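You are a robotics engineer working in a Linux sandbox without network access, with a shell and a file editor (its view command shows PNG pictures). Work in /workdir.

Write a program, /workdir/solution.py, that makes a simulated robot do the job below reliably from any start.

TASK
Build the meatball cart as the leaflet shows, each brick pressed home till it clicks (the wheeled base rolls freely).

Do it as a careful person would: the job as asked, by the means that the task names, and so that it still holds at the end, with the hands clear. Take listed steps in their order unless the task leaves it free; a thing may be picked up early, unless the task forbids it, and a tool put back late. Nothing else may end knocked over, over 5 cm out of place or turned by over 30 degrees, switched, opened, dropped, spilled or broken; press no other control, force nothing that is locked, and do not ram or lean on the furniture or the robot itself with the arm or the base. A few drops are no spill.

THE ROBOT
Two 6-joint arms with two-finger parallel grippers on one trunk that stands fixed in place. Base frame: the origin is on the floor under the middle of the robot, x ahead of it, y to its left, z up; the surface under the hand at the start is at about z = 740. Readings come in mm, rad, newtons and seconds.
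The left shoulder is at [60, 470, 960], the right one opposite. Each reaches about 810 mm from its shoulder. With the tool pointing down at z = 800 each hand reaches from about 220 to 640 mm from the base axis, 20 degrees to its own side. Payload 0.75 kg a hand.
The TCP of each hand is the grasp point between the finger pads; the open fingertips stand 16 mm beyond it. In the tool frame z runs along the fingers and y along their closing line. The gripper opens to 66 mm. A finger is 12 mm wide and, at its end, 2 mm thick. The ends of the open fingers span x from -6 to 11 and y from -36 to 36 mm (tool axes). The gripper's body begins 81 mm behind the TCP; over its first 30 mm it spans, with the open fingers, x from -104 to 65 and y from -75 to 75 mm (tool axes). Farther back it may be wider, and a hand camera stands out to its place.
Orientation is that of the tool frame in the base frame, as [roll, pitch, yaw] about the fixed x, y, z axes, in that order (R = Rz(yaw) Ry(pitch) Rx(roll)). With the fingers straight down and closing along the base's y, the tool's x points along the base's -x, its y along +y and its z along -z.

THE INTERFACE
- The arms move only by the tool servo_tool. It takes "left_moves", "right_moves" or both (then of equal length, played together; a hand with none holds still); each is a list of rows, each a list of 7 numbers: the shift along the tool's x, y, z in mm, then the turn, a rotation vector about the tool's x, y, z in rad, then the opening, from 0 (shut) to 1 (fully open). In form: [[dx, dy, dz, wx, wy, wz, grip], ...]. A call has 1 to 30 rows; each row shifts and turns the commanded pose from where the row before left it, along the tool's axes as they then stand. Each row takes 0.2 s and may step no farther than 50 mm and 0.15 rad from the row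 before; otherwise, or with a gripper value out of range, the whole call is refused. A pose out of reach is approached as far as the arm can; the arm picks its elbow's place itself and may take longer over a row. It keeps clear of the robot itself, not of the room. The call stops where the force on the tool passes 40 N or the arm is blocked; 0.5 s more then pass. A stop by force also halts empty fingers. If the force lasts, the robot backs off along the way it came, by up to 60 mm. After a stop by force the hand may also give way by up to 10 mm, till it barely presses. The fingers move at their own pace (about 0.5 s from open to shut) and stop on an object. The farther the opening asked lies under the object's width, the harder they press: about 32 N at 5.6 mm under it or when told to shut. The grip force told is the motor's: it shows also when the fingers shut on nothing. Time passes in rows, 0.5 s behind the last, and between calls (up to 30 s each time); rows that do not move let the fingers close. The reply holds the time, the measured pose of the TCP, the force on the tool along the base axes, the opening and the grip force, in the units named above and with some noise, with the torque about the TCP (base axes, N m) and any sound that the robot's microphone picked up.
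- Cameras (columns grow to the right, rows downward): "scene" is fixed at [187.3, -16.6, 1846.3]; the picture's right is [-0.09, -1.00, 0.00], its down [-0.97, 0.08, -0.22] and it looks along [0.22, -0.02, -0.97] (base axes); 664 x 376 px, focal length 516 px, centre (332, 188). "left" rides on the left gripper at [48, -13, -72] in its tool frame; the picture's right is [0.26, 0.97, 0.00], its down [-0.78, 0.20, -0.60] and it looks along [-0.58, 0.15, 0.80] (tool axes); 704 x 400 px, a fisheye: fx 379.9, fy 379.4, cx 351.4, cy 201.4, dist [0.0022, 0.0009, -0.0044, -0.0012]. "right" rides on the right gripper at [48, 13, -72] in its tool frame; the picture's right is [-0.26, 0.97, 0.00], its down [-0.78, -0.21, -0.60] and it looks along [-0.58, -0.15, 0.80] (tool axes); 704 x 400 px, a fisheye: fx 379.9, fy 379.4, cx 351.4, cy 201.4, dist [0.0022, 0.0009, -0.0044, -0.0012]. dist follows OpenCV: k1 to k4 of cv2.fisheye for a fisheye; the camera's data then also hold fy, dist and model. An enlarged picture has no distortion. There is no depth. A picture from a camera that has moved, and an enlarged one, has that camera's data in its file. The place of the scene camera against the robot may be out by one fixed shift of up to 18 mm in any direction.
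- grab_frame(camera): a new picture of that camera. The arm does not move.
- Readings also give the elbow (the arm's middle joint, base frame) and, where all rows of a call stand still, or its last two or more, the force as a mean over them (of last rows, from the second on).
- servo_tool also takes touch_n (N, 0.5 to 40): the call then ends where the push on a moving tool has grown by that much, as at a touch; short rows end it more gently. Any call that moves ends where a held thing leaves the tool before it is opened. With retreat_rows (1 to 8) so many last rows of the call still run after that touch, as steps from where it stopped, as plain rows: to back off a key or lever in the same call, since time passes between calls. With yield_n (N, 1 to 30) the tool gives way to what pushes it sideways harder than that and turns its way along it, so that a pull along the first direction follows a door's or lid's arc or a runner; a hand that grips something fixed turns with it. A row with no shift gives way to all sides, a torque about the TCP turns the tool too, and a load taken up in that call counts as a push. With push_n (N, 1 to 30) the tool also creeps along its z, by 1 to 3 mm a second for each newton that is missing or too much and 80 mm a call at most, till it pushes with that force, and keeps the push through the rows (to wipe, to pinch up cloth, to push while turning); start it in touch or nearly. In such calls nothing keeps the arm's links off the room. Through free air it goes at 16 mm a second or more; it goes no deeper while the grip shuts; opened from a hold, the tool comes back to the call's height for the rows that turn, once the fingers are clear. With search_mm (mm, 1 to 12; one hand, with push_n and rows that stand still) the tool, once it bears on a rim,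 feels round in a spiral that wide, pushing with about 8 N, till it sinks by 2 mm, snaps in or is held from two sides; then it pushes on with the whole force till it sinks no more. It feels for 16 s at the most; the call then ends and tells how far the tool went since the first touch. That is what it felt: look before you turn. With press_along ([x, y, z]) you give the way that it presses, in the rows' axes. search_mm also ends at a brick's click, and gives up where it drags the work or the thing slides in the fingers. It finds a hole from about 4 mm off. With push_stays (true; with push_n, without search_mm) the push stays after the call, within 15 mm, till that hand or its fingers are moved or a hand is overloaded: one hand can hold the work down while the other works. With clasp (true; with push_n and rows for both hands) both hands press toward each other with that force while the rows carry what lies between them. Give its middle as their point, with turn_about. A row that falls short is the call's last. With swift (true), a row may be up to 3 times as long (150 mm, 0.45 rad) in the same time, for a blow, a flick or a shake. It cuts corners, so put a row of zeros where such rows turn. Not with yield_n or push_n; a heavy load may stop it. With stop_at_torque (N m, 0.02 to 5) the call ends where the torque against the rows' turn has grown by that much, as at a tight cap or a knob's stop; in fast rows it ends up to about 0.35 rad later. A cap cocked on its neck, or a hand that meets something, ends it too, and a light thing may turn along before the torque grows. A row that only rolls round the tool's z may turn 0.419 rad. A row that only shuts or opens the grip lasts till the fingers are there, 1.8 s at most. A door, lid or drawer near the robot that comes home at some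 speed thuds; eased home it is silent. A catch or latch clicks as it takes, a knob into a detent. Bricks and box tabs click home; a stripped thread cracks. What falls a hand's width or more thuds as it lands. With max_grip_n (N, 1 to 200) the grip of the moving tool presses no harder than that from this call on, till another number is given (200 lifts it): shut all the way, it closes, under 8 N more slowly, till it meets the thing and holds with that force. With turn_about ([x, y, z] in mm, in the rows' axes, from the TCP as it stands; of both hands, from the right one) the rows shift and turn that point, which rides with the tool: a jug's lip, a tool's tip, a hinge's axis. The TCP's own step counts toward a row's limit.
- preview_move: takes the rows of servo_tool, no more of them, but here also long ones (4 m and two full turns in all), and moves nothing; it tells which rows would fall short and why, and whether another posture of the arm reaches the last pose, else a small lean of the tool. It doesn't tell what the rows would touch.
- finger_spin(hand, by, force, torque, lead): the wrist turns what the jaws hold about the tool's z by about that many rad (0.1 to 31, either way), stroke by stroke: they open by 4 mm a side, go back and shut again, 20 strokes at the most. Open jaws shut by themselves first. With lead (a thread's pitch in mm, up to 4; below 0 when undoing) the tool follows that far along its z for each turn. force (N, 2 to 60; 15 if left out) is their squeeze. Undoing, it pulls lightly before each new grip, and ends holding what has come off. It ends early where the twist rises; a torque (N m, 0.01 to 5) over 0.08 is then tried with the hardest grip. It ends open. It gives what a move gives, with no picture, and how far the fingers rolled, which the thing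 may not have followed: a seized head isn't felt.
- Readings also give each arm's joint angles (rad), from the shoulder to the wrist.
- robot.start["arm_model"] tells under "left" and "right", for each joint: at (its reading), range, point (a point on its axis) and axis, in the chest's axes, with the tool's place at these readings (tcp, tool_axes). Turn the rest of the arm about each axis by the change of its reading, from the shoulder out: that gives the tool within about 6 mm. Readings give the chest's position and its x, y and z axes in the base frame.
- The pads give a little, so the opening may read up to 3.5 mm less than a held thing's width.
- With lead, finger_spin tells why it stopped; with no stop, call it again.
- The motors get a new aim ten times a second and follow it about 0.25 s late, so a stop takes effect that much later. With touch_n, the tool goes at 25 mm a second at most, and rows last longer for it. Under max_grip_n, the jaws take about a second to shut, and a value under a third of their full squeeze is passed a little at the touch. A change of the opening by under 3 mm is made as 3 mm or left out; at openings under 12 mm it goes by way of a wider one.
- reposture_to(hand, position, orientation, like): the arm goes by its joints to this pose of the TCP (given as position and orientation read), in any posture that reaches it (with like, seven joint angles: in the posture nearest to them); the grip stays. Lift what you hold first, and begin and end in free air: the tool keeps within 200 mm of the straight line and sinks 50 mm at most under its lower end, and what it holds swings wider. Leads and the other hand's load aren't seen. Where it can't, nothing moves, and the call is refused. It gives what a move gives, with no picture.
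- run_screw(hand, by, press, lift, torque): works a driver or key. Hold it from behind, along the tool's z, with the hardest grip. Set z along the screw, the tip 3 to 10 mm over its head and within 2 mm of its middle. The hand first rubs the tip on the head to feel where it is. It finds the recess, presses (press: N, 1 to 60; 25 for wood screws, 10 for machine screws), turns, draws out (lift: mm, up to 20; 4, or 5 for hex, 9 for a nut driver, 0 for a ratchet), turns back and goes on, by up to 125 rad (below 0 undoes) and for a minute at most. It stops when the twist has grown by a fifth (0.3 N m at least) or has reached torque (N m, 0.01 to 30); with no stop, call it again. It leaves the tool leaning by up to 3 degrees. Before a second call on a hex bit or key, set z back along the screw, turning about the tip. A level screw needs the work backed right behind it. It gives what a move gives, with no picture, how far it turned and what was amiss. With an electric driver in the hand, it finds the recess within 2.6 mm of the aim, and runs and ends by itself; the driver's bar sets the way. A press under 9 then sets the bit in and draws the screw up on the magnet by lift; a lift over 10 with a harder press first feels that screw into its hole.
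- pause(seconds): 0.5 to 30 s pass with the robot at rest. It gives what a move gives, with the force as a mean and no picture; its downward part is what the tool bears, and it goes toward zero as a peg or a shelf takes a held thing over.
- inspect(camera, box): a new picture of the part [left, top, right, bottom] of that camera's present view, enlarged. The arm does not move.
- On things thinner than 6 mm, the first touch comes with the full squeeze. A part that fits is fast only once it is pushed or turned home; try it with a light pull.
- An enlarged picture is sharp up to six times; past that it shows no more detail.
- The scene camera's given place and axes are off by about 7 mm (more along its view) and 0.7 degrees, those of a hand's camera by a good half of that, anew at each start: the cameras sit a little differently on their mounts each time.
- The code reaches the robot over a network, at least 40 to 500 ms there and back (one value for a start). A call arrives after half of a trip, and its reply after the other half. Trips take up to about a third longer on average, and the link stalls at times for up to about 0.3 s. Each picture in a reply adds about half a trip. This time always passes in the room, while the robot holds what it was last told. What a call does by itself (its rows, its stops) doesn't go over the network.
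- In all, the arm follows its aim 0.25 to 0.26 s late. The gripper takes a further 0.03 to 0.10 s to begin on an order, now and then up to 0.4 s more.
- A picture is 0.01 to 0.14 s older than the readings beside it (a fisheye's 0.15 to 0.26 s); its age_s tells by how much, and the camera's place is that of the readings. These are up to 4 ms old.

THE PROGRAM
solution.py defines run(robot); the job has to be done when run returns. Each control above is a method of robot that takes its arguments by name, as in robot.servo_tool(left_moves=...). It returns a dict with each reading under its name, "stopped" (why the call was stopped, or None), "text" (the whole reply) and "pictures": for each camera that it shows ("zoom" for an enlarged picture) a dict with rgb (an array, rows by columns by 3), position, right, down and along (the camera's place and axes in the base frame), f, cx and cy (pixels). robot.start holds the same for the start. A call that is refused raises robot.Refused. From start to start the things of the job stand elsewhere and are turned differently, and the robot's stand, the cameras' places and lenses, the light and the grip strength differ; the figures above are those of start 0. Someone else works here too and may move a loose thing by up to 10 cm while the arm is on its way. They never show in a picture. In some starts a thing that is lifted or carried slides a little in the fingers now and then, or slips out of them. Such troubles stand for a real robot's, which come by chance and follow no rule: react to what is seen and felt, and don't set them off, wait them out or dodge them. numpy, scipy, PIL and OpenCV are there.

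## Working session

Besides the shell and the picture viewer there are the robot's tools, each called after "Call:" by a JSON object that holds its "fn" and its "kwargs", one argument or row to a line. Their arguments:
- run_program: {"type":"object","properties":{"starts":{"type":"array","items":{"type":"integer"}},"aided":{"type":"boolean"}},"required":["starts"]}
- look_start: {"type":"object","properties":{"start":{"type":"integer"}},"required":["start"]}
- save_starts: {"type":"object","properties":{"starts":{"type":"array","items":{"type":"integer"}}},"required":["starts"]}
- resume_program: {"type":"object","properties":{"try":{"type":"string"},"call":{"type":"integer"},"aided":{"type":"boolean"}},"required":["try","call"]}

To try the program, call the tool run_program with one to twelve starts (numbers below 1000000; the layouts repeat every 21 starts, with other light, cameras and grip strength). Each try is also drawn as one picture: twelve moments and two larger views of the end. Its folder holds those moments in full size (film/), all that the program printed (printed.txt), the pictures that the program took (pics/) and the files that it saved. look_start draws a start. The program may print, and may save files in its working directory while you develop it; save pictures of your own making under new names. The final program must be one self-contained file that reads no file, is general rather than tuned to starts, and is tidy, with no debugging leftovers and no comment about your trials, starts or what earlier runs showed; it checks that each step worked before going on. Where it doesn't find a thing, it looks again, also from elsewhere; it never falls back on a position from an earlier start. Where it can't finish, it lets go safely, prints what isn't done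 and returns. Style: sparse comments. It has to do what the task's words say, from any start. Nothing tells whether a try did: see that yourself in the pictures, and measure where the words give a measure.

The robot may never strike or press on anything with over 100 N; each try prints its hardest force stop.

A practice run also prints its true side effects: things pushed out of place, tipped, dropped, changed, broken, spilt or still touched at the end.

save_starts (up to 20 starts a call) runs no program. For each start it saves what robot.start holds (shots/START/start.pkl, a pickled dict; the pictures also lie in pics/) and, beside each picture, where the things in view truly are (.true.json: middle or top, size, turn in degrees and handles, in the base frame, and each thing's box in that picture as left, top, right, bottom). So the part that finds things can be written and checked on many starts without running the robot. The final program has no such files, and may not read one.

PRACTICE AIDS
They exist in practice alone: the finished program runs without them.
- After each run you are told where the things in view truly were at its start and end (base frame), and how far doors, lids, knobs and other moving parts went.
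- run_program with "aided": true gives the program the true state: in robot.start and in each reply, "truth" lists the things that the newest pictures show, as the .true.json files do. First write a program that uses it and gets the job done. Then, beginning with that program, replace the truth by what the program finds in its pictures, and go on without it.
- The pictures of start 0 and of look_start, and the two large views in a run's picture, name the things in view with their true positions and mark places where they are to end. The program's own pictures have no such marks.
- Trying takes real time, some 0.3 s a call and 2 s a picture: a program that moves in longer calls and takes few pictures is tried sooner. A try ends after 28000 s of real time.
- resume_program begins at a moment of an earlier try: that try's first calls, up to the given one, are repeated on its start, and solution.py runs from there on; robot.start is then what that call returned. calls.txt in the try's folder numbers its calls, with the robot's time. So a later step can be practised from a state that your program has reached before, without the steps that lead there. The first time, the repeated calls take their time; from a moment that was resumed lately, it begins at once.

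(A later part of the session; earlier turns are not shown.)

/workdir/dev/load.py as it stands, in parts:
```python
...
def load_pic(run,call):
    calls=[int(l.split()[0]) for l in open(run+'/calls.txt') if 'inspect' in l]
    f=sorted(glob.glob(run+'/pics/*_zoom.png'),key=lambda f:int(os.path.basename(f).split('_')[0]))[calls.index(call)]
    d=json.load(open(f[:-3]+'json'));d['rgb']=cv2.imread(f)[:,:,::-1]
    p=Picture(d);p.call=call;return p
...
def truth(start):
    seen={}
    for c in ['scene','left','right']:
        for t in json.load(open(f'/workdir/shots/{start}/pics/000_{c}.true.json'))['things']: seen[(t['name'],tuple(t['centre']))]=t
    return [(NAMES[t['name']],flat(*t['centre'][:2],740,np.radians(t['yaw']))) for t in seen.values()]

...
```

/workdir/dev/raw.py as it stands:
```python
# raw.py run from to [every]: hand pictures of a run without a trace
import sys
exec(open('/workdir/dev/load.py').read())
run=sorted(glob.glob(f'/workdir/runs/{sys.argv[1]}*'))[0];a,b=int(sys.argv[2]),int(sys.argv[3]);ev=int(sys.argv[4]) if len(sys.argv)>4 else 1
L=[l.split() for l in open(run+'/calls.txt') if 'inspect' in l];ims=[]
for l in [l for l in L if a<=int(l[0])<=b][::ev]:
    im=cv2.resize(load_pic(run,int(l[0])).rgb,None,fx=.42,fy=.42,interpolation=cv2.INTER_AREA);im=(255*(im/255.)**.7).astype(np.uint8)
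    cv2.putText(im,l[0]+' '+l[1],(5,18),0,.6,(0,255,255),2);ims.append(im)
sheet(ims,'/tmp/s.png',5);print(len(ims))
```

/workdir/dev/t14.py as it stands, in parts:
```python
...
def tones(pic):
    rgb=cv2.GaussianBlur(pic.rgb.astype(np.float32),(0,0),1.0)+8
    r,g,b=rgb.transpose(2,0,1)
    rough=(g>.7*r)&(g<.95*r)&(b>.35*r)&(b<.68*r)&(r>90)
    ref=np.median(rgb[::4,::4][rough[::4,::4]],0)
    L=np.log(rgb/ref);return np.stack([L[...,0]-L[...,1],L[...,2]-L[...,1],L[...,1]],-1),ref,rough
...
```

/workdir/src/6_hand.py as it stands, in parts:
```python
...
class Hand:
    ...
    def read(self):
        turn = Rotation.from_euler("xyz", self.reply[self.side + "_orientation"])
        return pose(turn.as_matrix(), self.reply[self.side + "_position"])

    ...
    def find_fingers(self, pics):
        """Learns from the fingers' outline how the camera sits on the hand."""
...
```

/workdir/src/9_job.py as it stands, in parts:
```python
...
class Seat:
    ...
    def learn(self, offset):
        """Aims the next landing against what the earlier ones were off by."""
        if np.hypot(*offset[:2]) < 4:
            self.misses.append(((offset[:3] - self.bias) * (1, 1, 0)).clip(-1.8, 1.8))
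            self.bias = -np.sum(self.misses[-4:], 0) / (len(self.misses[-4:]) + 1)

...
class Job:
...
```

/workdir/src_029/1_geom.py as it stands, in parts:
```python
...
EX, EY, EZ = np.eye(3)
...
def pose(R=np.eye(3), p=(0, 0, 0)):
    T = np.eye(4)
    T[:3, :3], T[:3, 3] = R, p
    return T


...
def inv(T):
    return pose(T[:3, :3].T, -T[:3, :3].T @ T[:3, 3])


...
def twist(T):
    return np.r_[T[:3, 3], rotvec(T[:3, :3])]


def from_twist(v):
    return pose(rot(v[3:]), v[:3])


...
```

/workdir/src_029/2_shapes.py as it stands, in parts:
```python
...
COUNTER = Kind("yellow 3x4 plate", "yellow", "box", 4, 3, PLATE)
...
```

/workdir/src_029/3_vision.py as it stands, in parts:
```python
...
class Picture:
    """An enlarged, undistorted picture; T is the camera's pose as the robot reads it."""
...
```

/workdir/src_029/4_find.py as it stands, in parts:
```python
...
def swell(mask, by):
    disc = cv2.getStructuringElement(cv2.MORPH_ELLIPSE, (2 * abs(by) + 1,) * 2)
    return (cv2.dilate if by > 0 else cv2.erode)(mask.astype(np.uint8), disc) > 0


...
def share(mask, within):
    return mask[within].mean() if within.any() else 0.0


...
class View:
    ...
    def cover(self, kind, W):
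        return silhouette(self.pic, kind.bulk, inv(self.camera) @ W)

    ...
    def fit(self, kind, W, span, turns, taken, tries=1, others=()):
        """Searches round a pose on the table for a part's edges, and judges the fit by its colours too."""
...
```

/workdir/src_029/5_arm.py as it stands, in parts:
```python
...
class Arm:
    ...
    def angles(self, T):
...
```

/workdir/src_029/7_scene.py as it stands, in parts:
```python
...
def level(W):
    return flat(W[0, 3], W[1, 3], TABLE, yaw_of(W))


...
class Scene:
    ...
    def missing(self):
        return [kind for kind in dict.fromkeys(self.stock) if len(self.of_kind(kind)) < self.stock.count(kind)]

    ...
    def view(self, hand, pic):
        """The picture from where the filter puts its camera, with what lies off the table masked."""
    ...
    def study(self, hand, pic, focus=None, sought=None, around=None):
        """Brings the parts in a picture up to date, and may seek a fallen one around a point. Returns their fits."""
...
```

View /tmp/s.png

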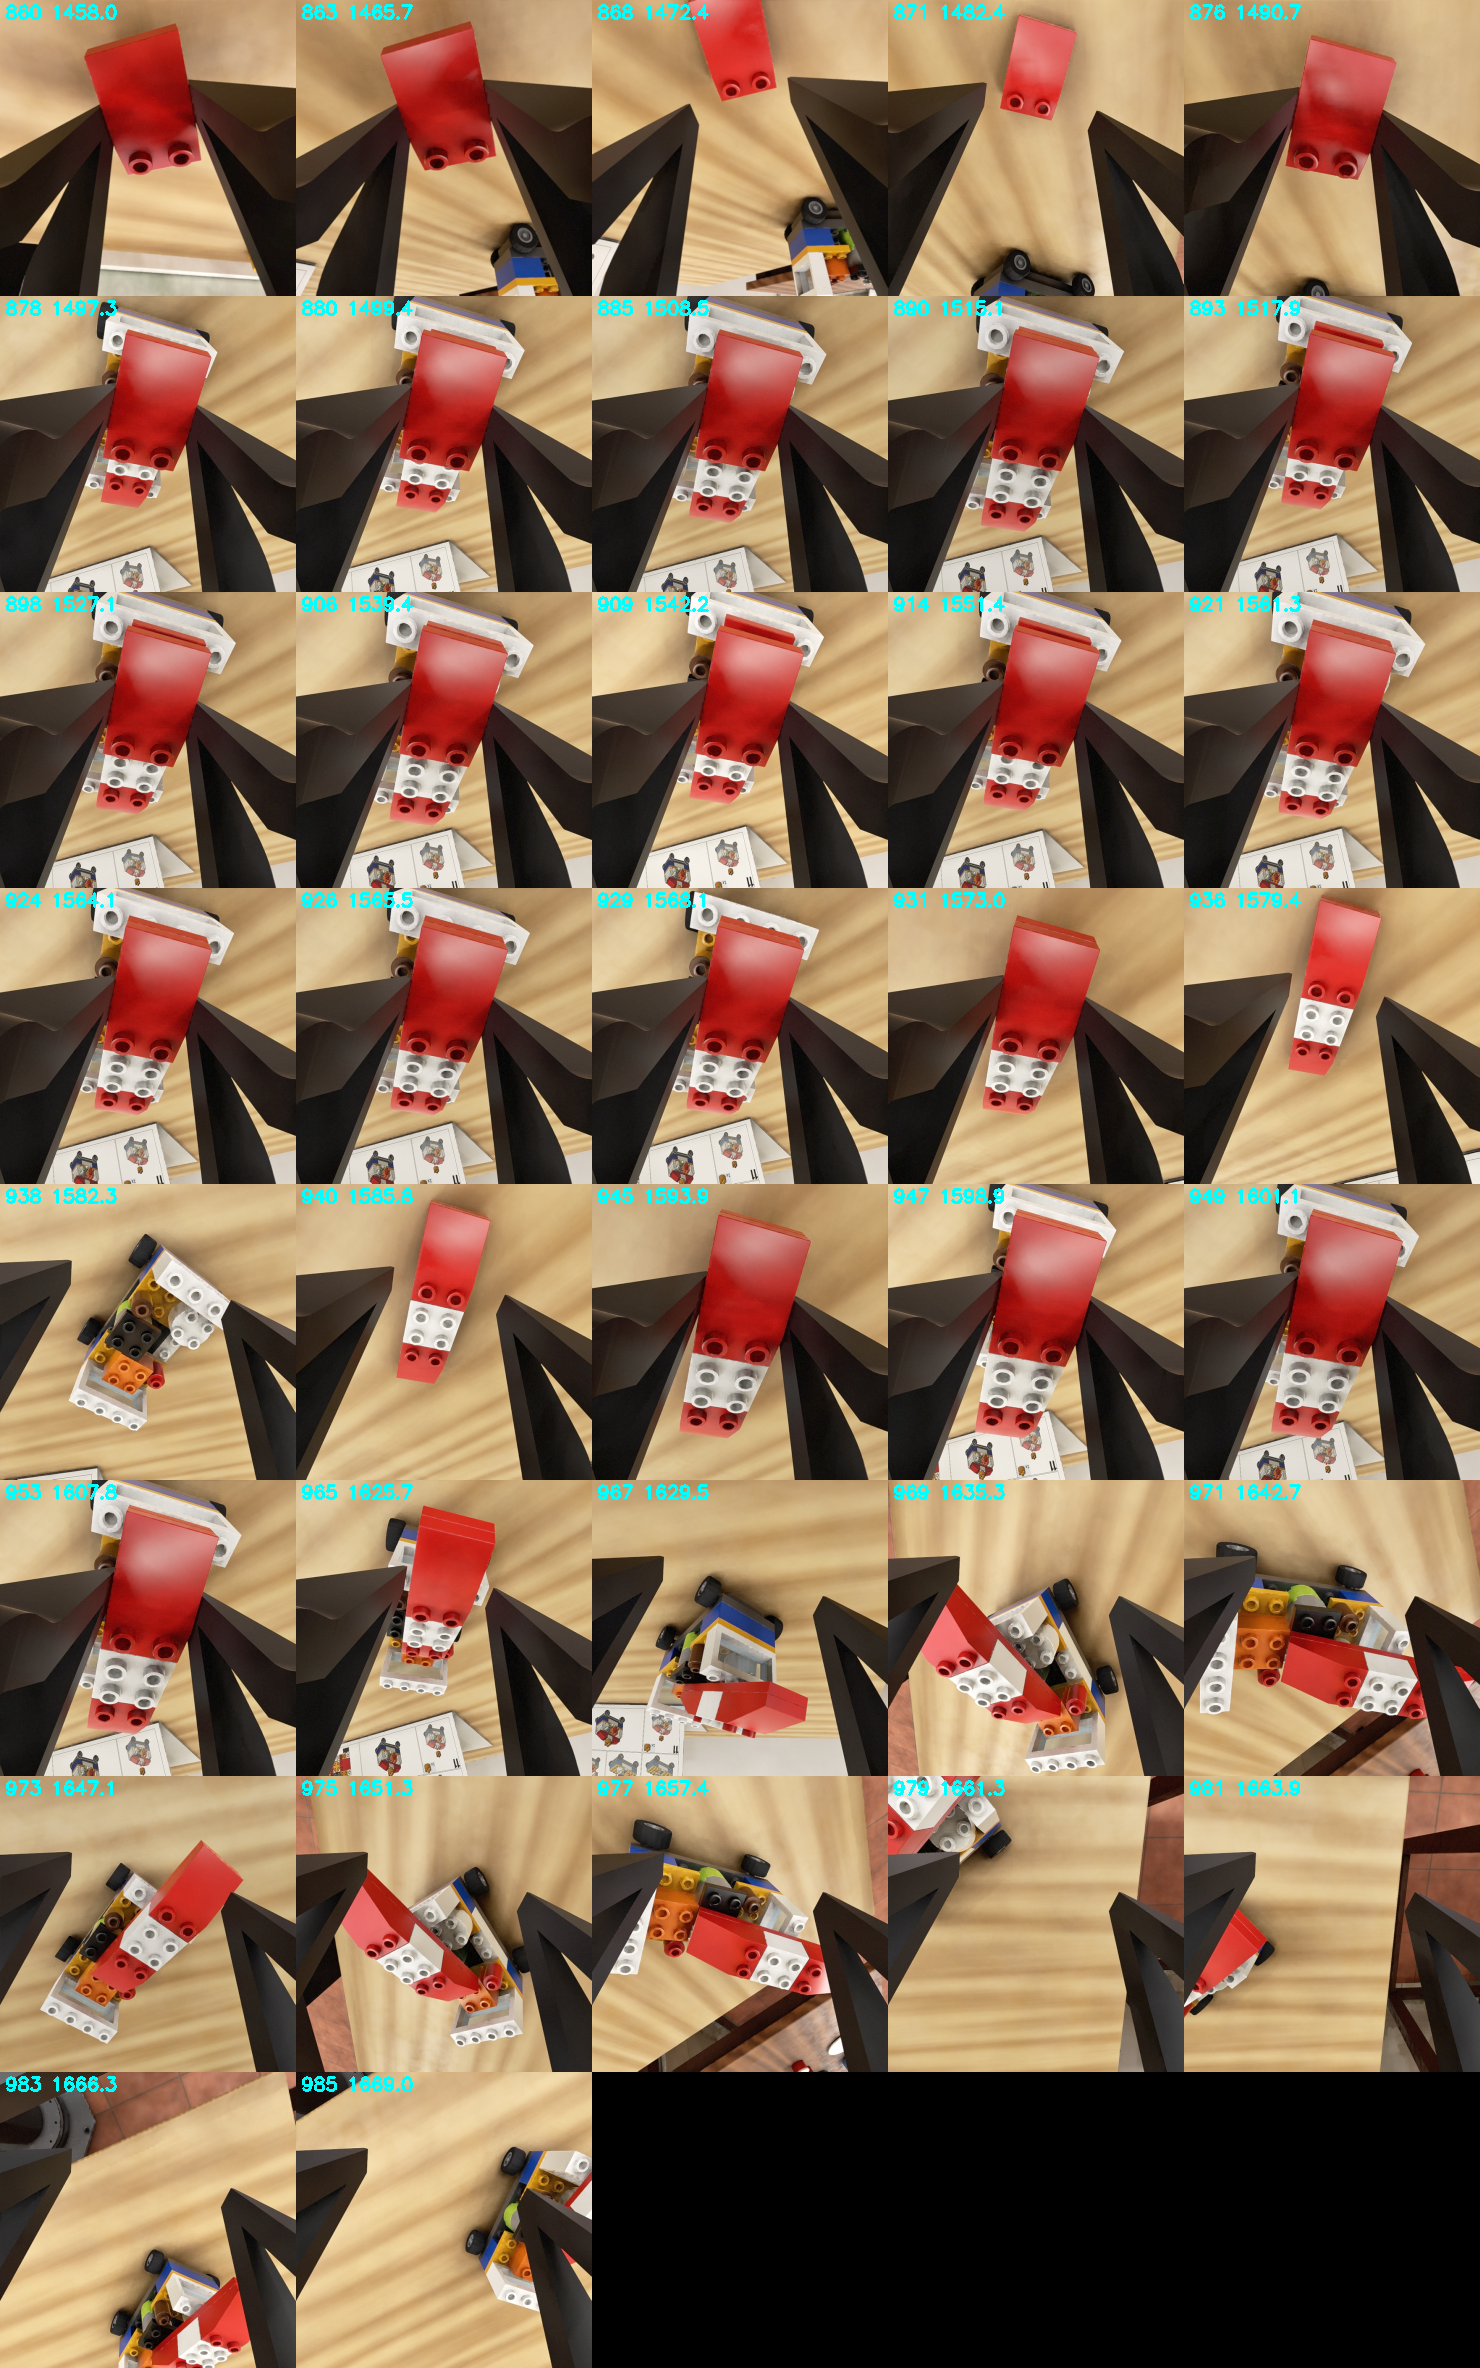

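```bash
cd /workdir; python3 dev/raw.py 036_start18 0 42 | tail -1; python3 - <<'E'
import cv2
im=cv2.imread('/tmp/s.png');cv2.imwrite('/tmp/s.png',cv2.resize(im,None,fx=.85,fy=.85,interpolation=cv2.INTER_AREA))
E
sed -n '/def detect/,/def seek/p' src/4_find.py
```

```text
19
    def detect(self, kinds):
        """The parts that stand upright on the table, apart from those already taken."""
        found = []
        for colour in dict.fromkeys(kind.colour for kind in kinds):
            for blob in blobs(swell(swell(swell(self.colour[colour] & ~self.taken, 1), -3), 2)):
                near = swell(blob, 6) & ~swell(blob, 2) & ~self.covered
                taken = self.taken
                while (blob & ~taken).sum() > 40 and share(self.colour["wood"], near) > 0.25:
                    fits = [self.fit(kind, W, 3.0, kind.turns, taken) for kind in kinds if kind.colour == colour
                            for W in self.guesses(kind, blob & ~taken, taken)]
                    fits = [fit for fit in fits if fit.quality > 0.42 and (fit.mask & blob & ~taken).sum() > 30]
                    if not fits:
                        break
                    found += fits
                    taken = taken | swell(max(fits, key=merit).mask, 2)
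        kept = []
        for fit in sorted(found, key=merit, reverse=True):
            fit.votes = {}
            first = next((other for other in kept if share(other.mask, fit.mask) > 0.4), fit)
            if first is fit:
                kept.append(fit)
            if share(fit.mask, first.mask) > 0.6:
                first.votes.setdefault(fit.kind, fit.quality ** 2)
        return kept

    def fit_freely(self, kind, W, others):
        """Fits a part that may lie any way up, and on other parts."""
        T, grid = inv(self.camera) @ W, np.arange(-4.5, 4.6, 1.5)
        poses = inv(self.camera) @ pose_grid(list(itertools.product(grid, grid, (-3, 0, 3))), [EZ * 0]) @ W
        fit = search(self.pic, kind.shape.lying(W), T, poses, self.hiding(others), spread(3, 3, 3, 0.12, 0.12, 0.12))
        fit.kind, fit.pose, fit.mask = kind, self.camera @ fit.T, silhouette(self.pic, kind.bulk, fit.T)
        body = apply(fit.pose, np.vstack([kind.sole + EZ * z for z in (0.5, min(3.8, kind.height), kind.height * (kind is not SLOPE))]))
        sunk = max([TABLE - body[:, 2].min()] + [-block_gaps(body, part.blocks).min() for part in others])
        inside, ring = swell(fit.mask, -1) & ~self.covered, swell(fit.mask, 5) & ~swell(fit.mask, 2) & ~self.covered
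        fit.match = min(1, 0.2 + share(self.colour[kind.colour], inside)) * min(1, 1.3 - share(self.colour[kind.colour], ring & ~self.taken))
        fit.quality = fit.support * fit.match * min(1, fit.count / 35) * np.clip(2.5 - sunk / 2, 0, 1)
        return fit

    def seek(self, kind, middle, others):
```

View /tmp/s.png

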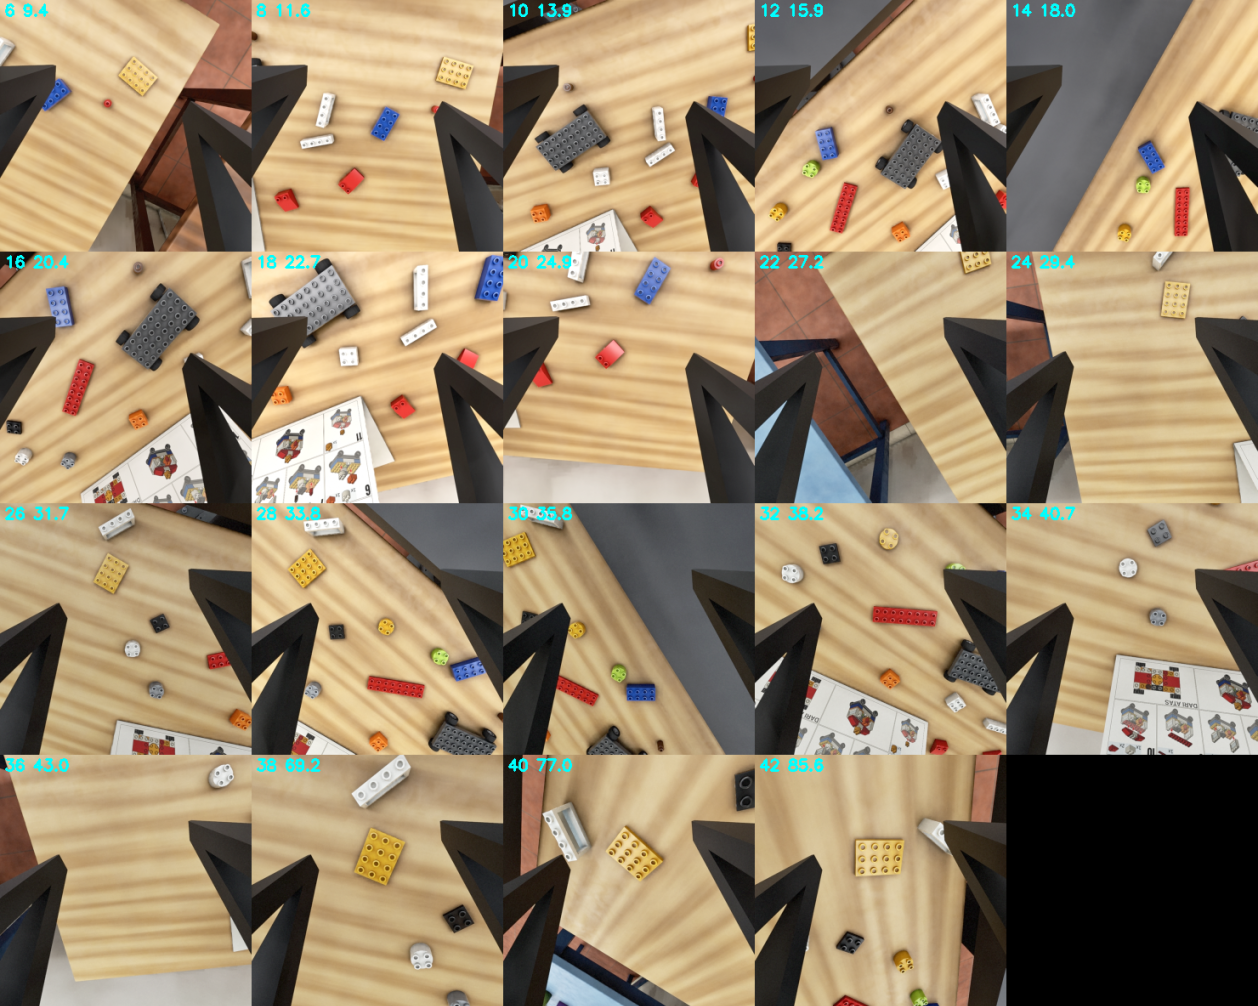

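```bash
cd /workdir; sed -n '1,/def detect/p' src/4_find.py; sed -n '/def seek/,$p' src/4_find.py; cat src/3_vision.py | sed -n '1,60p'
```

```text
# ---------------------------------------------------------------- finding parts on the table

TABLE = 740.0
SHRINK = 2

# Ranges of log(R/G), log(B/G) and log G, taken against the table's wood.
COLOURS = {
    "wood": ((-0.13, 0.24), (-0.24, 0.17), (-1.1, 0.4)),
    "yellow": ((-0.08, 0.42), (-9, -0.26), (-1.4, 0.6)),
    "green": ((-9, -0.17), (-9, 0.1), (-1.4, 0.7)),
    "orange": ((0.26, 1.15), (-9, 0.05), (-1.5, 0.4)),
    "red": ((0.3, 9), (-0.3, 0.8), (-3.5, 0.2)),
    "brown": ((0.05, 0.9), (-0.5, 0.5), (-3.5, -0.7)),
    "blue": ((-9, -0.05), (0.68, 9), (-3.5, 0.5)),
    "white": ((-0.42, 0.02), (0.17, 0.75), (-0.55, 9)),
    "grey": ((-0.42, 0.02), (0.17, 0.75), (-1.4, 0.3)),
    "dark": ((-0.42, 0.1), (0.1, 0.8), (-9, -0.4)),
}


def swell(mask, by):
    disc = cv2.getStructuringElement(cv2.MORPH_ELLIPSE, (2 * abs(by) + 1,) * 2)
    return (cv2.dilate if by > 0 else cv2.erode)(mask.astype(np.uint8), disc) > 0


def blobs(mask):
    count, labels = cv2.connectedComponents(mask.astype(np.uint8))
    return (labels == n for n in range(1, count))


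def share(mask, within):
    return mask[within].mean() if within.any() else 0.0


def silhouette(pic, solids, T):
    """The shrunken picture's pixels that convex solids cover."""
    mask = np.zeros(pic.size[::-1] // SHRINK, np.uint8)
    for corners in solids:
        cam = apply(T, corners)
        if cam[:, 2].min() > -20 and cam[:, 2].max() > 20:
            pixels = ((pic.project(cam) + 0.5) / SHRINK - 0.5).clip(-1500, 1500)
            cv2.fillConvexPoly(mask, cv2.convexHull((pixels * 16).astype(np.int32)), 1, shift=4)
    return mask > 0


class View:
    """A picture sorted into colours, with its camera's true pose; slack is the doubt about that, in rad."""

    def __init__(self, pic, camera, slack, blockers, heading):
        self.pic, self.camera, self.slack, self.blockers = pic, camera, slack, blockers
        self.heading = heading  # of the cart, whose two ends look much alike
        self.covered = np.zeros(pic.size[::-1] // SHRINK, bool)
        for shape, T in blockers:
            self.covered |= swell(silhouette(pic, shape.solids(), T), 3)
        self.taken = np.zeros_like(self.covered)
        rgb = cv2.resize(pic.rgb, pic.size // SHRINK, interpolation=cv2.INTER_AREA).astype(np.float32) + 8
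        r, g, b = rgb.transpose(2, 0, 1)
        rough = (g > 0.72 * r) & (g < 0.95 * r) & (b > 0.35 * r) & (b < 0.68 * r) & (r > 110) & ~self.covered
        logs = np.log(rgb / (np.median(rgb[rough], 0) if rough.mean() > 0.03 else (200, 160, 104)))
        self.tones = np.stack([logs[..., 0] - logs[..., 1], logs[..., 2] - logs[..., 1], logs[..., 1]], -1)
        self.colour = {name: ~self.covered & (cv2.inRange(self.tones, *np.array(box, float).T.copy()) > 0)
                       for name, box in COLOURS.items()}
        self.colour["any"] = ~self.covered & ~self.colour["wood"]
        busy = cv2.blur(np.abs(logs[..., 1] - cv2.GaussianBlur(logs[..., 1], (0, 0), 1.5)), (5, 5))
        self.wood = self.colour["wood"] & (busy < 0.045)

    def mask_out(self, mask):
        self.covered |= mask
        for pixels in (self.wood, *self.colour.values()):
            pixels &= ~mask

    def on_plane(self, cells, z):
        """Where the rays through pixels of the shrunken picture meet a level plane."""
        rays = self.pic.rays((np.asarray(cells) + 0.5) * SHRINK - 0.5) @ self.camera[:3, :3].T
        return self.camera[:3, 3] + rays * ((z - self.camera[2, 3]) / np.minimum(rays[..., 2], -0.05))[..., None]

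    def ground(self):
        return self.on_plane(np.indices(self.covered.shape)[::-1].transpose(1, 2, 0), TABLE)

    def cover(self, kind, W):
        return silhouette(self.pic, kind.bulk, inv(self.camera) @ W)

    def hiding(self, parts):
        return self.blockers + [(part.kind.shape, inv(self.camera) @ part.pose) for part in parts]

    def guesses(self, kind, blob, taken):
        """Poses on the table whose outline suits a blob of colour, the best first."""
        cells = np.argwhere(blob)[:, ::-1]
        middle = self.on_plane(cells.mean(0), TABLE + kind.height / 2)
        evidence = np.where(self.covered | taken, 0, np.where(self.wood, -0.7, self.colour[kind.colour]))
        evidence, found = evidence.astype(np.float32), []
        steps = 1 if kind.form == "round" else int(kind.period * np.hypot(*kind.half) / 5)
        for yaw in self.heading + (np.arange(steps) / steps - 0.5) * kind.period:
            inner = self.cover(kind, flat(*middle[:2], TABLE, yaw))
            if not 0.3 * inner.sum() < len(cells) < 12 * inner.sum():
                return []
            x, y, w, h = cv2.boundingRect(swell(inner, 4).astype(np.uint8))
            inner = inner[y:y + h, x:x + w]
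            stamp = np.where(inner, 1.0, np.where(swell(inner, 1), 0, np.where(swell(inner, 4), -0.25, 0)))
            (x0, y0), (x1, y1) = cells.min(0) - (w // 2, h // 2), cells.max(0) + (w // 2, h // 2)
            field = cv2.copyMakeBorder(evidence, h, h + 1, w, w + 1, cv2.BORDER_CONSTANT)
            field = field[y0 + h:y1 + h + 2, x0 + w:x1 + w + 2]
            score = cv2.matchTemplate(field, (stamp / inner.sum()).astype(np.float32), cv2.TM_CCORR)
            _, best, _, at = cv2.minMaxLoc(score)
            place = self.on_plane(cells.mean(0) + at + (x0 - x, y0 - y), TABLE + kind.height / 2)
            found.append((best, flat(*place[:2], TABLE, yaw)))
        found.sort(key=lambda f: -f[0])
        return [W for score, W in found[:4] if score > max(0.45, found[0][0] - 0.12)]

    def fit(self, kind, W, span, turns, taken, tries=1, others=()):
        """Searches round a pose on the table for a part's edges, and judges the fit by its colours too."""
        T = inv(self.camera) @ W
        towards = inv(T)[:3, 3] - EZ * kind.height
        grid = np.arange(-span, span + 0.1, 1.5)
        depths = (-self.slack, 0, self.slack) if self.slack > 0.015 else (0,)
        poses = T @ pose_grid([(x, y, 0) + towards * z for x in grid for y in grid for z in depths], np.outer(turns, EZ))
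        lift = np.linalg.norm(towards) * self.slack + 0.5
        doubt = spread(9, 9, lift, self.slack, self.slack, 0.15)
        fit = search(self.pic, kind.shape, T, poses, self.hiding(others), doubt, tries)
        fit.kind, fit.pose, fit.mask = kind, self.camera @ fit.T, silhouette(self.pic, kind.bulk, fit.T)
        clear = ~self.covered & ~taken
        inside, ring = swell(fit.mask, -1) & clear, swell(fit.mask, 5) & ~swell(fit.mask, 2) & clear
        fit.share = fit.samples / max(len(kind.shape.edges(inv(fit.T)[:3, 3])[0]), 1)
        spill = 0 if kind.colour == "any" else share(self.colour[kind.colour], ring)
        fit.match = (min(1, 0.4 + share(self.colour[kind.colour], inside)) * min(1, 1.3 - spill)
                     * np.exp(-((fit.pose[2, 3] - TABLE) / (3 * lift + 8)) ** 2))
        fit.quality = fit.support * fit.match * min(1, 0.3 + fit.share)
        if kind.colour in ("white", "grey") and inside.any():
            light = np.tanh(5 * np.percentile(self.tones[inside, 2], 70))
            fit.quality *= 0.85 + 0.15 * (light if kind.colour == "white" else -light)
        return fit

    def detect(self, kinds):
    def seek(self, kind, middle, others):
        """Searches round a point for a part that has fallen, trying every way in which it could have come to rest."""
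        steps = np.arange(-125, 125.1, 1.25)
        field = np.stack(np.meshgrid(steps + middle[0], steps + middle[1], [0.0], indexing="ij"), -1).reshape(-1, 3)
        floor = np.full(len(field), TABLE)
        for block in [block for part in others for block in part.blocks if block[3] > STUD_R]:
            floor = np.where(block_gaps(field, block[None])[:, 0] < 0, np.maximum(floor, block[6] + STUD_H / 2), floor)
        field, floor = (field + np.outer(floor, EZ)).reshape(len(steps), -1, 3), floor.reshape(len(steps), -1)
        leans = np.array(list(itertools.product(np.arange(-5, 6) * 0.15, repeat=2)))
        tilts = np.array([pose(rot(unit(np.array([b, -a, 0])) * np.arctan(np.hypot(a, b)))) for a, b in leans])
        own = swell(self.colour[kind.colour], 2) & ~self.covered
        starts, spots = [], field[::2, ::2].reshape(-1, 3)
        for rest in [np.eye(4), kind.resting(DOWN), *kind.sides()]:
            size = apply(rest, kind.corners).max(0)
            sole = np.array(list(itertools.product(*(np.linspace(-h, h, int(h / 5) + 2) for h in size[:2] - 1.5), [0])))
            pixels = self.pic.project(apply(inv(self.camera), spots + EZ * size[2] * 0.7))
            column, row = (pixels // SHRINK).astype(int).clip(0, np.array(own.shape[::-1]) - 1).T
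            here = spots[own[row, column] & self.pic.inside(pixels)] * (1, 1, 0)
            period = kind.period if abs(rest[2, 2]) > 0.5 else 2 * np.pi
            for yaw in np.arange(0, period, 3 / np.hypot(*size[:2])) if len(here) else ():
                feet = apply(flat(0, 0, 0, yaw), sole)
                cells = np.round(((here[:, None] + feet)[..., :2] - field[0, 0, :2]) / 1.25).astype(int).clip(0, len(steps) - 1)
                heights = (floor[cells[..., 0], cells[..., 1]][:, None].astype(np.float32) - (leans @ feet[:, :2].T).astype(np.float32)).max(2)
                poses = tilts[(heights + 3 * np.hypot(*leans.T)).argmin(1)] @ flat(0, 0, 0, yaw) @ rest
                poses[:, :3, 3] += here + np.outer(heights.min(1), EZ)
                like = flat(*np.median(here, 0)[:2], TABLE + 20, yaw) @ rest
                points, tangents, kinds = kind.shape.lying(like).edges(apply(inv(like), self.camera[:3, 3]))
                scores = score_poses(self.pic, (points, tangents, kinds), inv(self.camera) @ poses, 3.0)
                starts += [(scores[n] * (kinds <= HOLE).sum() ** 0.15, poses[n]) for n in np.argsort(-scores)[:1]]
        starts.sort(key=lambda start: -start[0])
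        return max((self.fit_freely(kind, W, others) for _, W in starts[:30]), key=merit, default=None)


def merit(fit):
    return fit.quality * fit.count ** 0.25


# ---------------------------------------------------------------- fitting shapes to pictures

WEIGHT = np.array([1.0, 1.0, 0.35, 0.35])
CONTRAST = 0.022


class Picture:
    """An enlarged, undistorted picture; T is the camera's pose as the robot reads it."""

    def __init__(self, data):
        self.rgb = np.ascontiguousarray(data["rgb"], np.uint8)
        self.f, self.centre = data["f"], np.array([data["cx"], data["cy"]]) - 0.5
        self.size = np.array(self.rgb.shape[1::-1])
        u, _, v = np.linalg.svd(np.column_stack([data["right"], data["down"], data["along"]]))
        self.T = pose(u @ v, data["position"])

    def project(self, points):
        return points[..., :2] / np.maximum(points[..., 2:], 1.0) * self.f + self.centre

    def rays(self, pixels):
        xy = (np.asarray(pixels, float) - self.centre) / self.f
        return np.concatenate([xy, np.ones_like(xy[..., :1])], -1)

    def inside(self, pixels, margin=0):
        return ((pixels > margin) & (pixels < self.size - 1 - margin)).all(-1)

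    @functools.lru_cache(maxsize=3)
    def slopes(self, blur):
        """Gradients of the colours along columns and rows, as a share of the brightness nearby."""
        image = cv2.GaussianBlur(self.rgb.astype(np.float32), (0, 0), blur)
        level = cv2.blur(cv2.dilate(image, np.ones((9, 9))), (3, 3)) + 15
        return [cv2.Sobel(image, -1, *d, scale=blur / 8) / level for d in ((1, 0), (0, 1))]

    def response(self, pixels, normals, holes, blur):
        """Edge strength across the normals; a stud's hole counts only if it is dark inside."""
        where = np.ascontiguousarray(pixels, np.float32)
        gx, gy = (cv2.remap(g, where, None, cv2.INTER_LINEAR) for g in self.slopes(blur))
        n = normals.astype(np.float32)
        across = gx * n[..., :1] + gy * n[..., 1:]
        along = gy * n[..., :1] - gx * n[..., 1:]
        size = np.sqrt(np.einsum("...i,...i", across, across) / 3)
        stray = np.sqrt(np.einsum("...i,...i", along, along) / 3)
        return np.maximum(size - 0.7 * stray, 0) * np.where(holes & (across @ np.ones(3, np.float32) < 0), 0, 1)


def edge_normals(points, tangents):
    d = tangents[..., :2] * points[..., 2:] - points[..., :2] * tangents[..., 2:]
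    return unit(np.stack([-d[..., 1], d[..., 0]], -1))


def visible_edges(pic, shape, T, blockers=()):
    """Edge samples of a shape at pose T (camera frame) that nothing covers."""
    points, tangents, kinds = shape.edges(inv(T)[:3, 3])
    cam = apply(T, points)
    keep = (cam[:, 2] > 20) & pic.inside(pic.project(cam), 3)
    keep &= np.linalg.norm(np.cross(unit(cam), tangents @ T[:3, :3].T), axis=1) > 0.15
    for other, at in blockers:
        back = inv(at)
```

```bash
cd /workdir; cat > dev/sv.py <<'E'
# offline survey from a run's raw pictures
exec(open('/workdir/dev/load.py').read())
def offline(run,learn=True):
    run=sorted(glob.glob(f'/workdir/runs/{run}*'))[0];s=int(run.split('start')[-1])
    class R: start=pickle.load(open(f'/workdir/shots/{s}/start.pkl','rb'))
    J=Job(R);calls=[int(l.split()[0]) for l in open(run+'/calls.txt') if 'inspect' in l][:16];shots=[]
    for n,h in enumerate(J.hands):
        m=inv(h.read)@Picture(R.start['pictures'][h.side]).T;h.mounts=[twist(m)];pics=[]
        for c in calls[8*n:8*n+8]:
            p=load_pic(run,c);p.q=h.arm.angles(p.T@inv(m));p.opening=65.9;pics.append(p)
        h.find_fingers(pics);h.pic=pics[-1];shots+=[(h,p) for p in pics]
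    if learn: J.scene.learn(shots)
    return J,shots,s
E
cat > /tmp/t.py <<'E'
exec(open('/workdir/dev/sv.py').read())
import os;os.chdir('/tmp');open('notes.txt','w')
J,shots,s=offline('036_start18')
print(open('notes.txt').read());print([k.name for k in J.scene.missing()])
for p in J.scene.parts:
    if p.kind.colour=='yellow': print(p.kind.name,p.pose[:2,3],p.votes.values())
for k,W in truth(s):
  if k is COUNTER:
    for h,pic in shots:
        v=J.scene.view(h,pic);m=swell(v.cover(k,W),-3)&~v.covered
        if m.sum()>100:
            f=v.fit(k,W,7.5,k.turns,v.taken,2)
            m=swell(f.mask,-1)&~v.covered
            print(W[:2,3],pic.call,m.sum(),np.percentile(v.tones[m],[25,50,75],axis=0).round(2).T.tolist(),'yel',round(share(v.colour['yellow'],m),2),'wood',round(share(v.wood,m),2),'sup',round(f.support,2),round(f.quality,2),'woodB',np.percentile(v.tones[swell(f.mask,14)&~swell(f.mask,5)&~v.covered][:,1],[2,50,98]).round(2))
E
python3 /tmp/t.py
```

```text
[0] fingers left [0.99, 0.99, 0.98, 0.98] [ 1.37 -2.63 -1.03] [0.   0.01 0.01]
[0] fingers right [0.99, 0.99, 0.98, 0.98] [ 1.23 -0.08  0.99] [0.   0.01 0.02]
[0]    red sloped brick [430. -83.] 111 {'red slope': 0.3} -> dropped

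['yellow 3x4 plate']
yellow round brick [ 315.33 -152.06] dict_values([2.9495778237847845])
yellow 3x4 plate [ 327.45 -352.63] dict_values([2.6690326781041835])
[ 324. -352.] 22 975 [[-0.01, 0.02, 0.09], [-0.38, -0.2, -0.1], [-0.19, 0.09, 0.16]] yel 0.36 wood 0.08 sup 0.92 0.55 woodB [-0.02  0.02  0.08]
[ 324. -352.] 24 1640 [[-0.02, -0.01, 0.02], [-0.21, -0.1, -0.04], [0.05, 0.14, 0.19]] yel 0.18 wood 0.23 sup 0.94 0.54 woodB [-0.01  0.04  0.1 ]
[ 324. -352.] 26 1483 [[0.02, 0.05, 0.09], [-0.54, -0.41, -0.31], [-0.03, 0.07, 0.13]] yel 0.86 wood 0.01 sup 0.95 0.95 woodB [-0.02  0.03  0.09]
[ 324. -352.] 28 1501 [[0.07, 0.11, 0.17], [-1.08, -0.95, -0.76], [-0.22, -0.03, 0.04]] yel 0.97 wood 0.0 sup 0.93 0.93 woodB [-0.06  0.01  0.06]
[ 324. -352.] 30 1470 [[0.04, 0.09, 0.16], [-1.22, -1.09, -0.92], [-0.19, 0.04, 0.15]] yel 0.99 wood 0.0 sup 0.94 0.94 woodB [-0.05  0.    0.07]
[343. 586.] 6 1498 [[-0.01, 0.02, 0.05], [-0.32, -0.24, -0.12], [0.01, 0.1, 0.14]] yel 0.44 wood 0.18 sup 0.93 0.79 woodB [-0.    0.07  0.12]
[343. 586.] 8 1505 [[-0.05, -0.01, 0.04], [-0.3, -0.16, -0.06], [-0.01, 0.14, 0.2]] yel 0.3 wood 0.11 sup 0.91 0.64 woodB [0.01 0.08 0.12]
[343. 586.] 10 358 [[0.02, 0.11, 0.28], [-1.17, -0.67, -0.42], [-0.73, -0.07, 0.12]] yel 0.91 wood 0.0 sup 0.94 0.47 woodB [0.01 0.07 0.12]
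```

```bash
cd /workdir; cat > /tmp/t.py <<'E'
exec(open('/workdir/dev/sv.py').read())
import os;os.chdir('/tmp');open('notes.txt','w')
J,shots,s=offline('036_start18');run='/workdir/runs/036_start18'
calls=[int(l.split()[0]) for l in open(run+'/calls.txt') if 'inspect' in l][16:]
print(calls[:30]);S=J.scene;mid=level(S.last_seen[COUNTER])[:3,3]+20*EZ;print(mid)
for c in calls[:14]:
    if COUNTER not in S.missing(): break
    p=load_pic(run,c);h=J.hands[int(p.T[1,3]<0)];p.q=h.arm.angles(p.T@inv(from_twist(h.mounts[0])));p.opening=65.9;CALLS[0]=c
    S.study(h,p,sought=COUNTER,around=mid)
print(open('notes.txt').read())
E
python3 /tmp/t.py | tail -22; python3 dev/raw.py 036_start18 310 377
```

```text
[38, 40, 42, 44, 46, 48, 52, 54, 59, 61, 67, 69, 71, 73, 81, 83, 85, 87, 89, 96, 98, 103, 105, 109, 111, 113, 121, 124, 137, 139]
[ 327.66 -352.5   760.  ]
[0] fingers left [0.99, 0.99, 0.98, 0.98] [ 1.37 -2.63 -1.03] [0.   0.01 0.01]
[0] fingers right [0.99, 0.99, 0.98, 0.98] [ 1.23 -0.08  0.99] [0.   0.01 0.02]
[0]    red sloped brick [430. -83.] 111 {'red slope': 0.3} -> dropped
[38] FALLEN 0.6 105 [ 326. -353.  754.] 3.03

14
```

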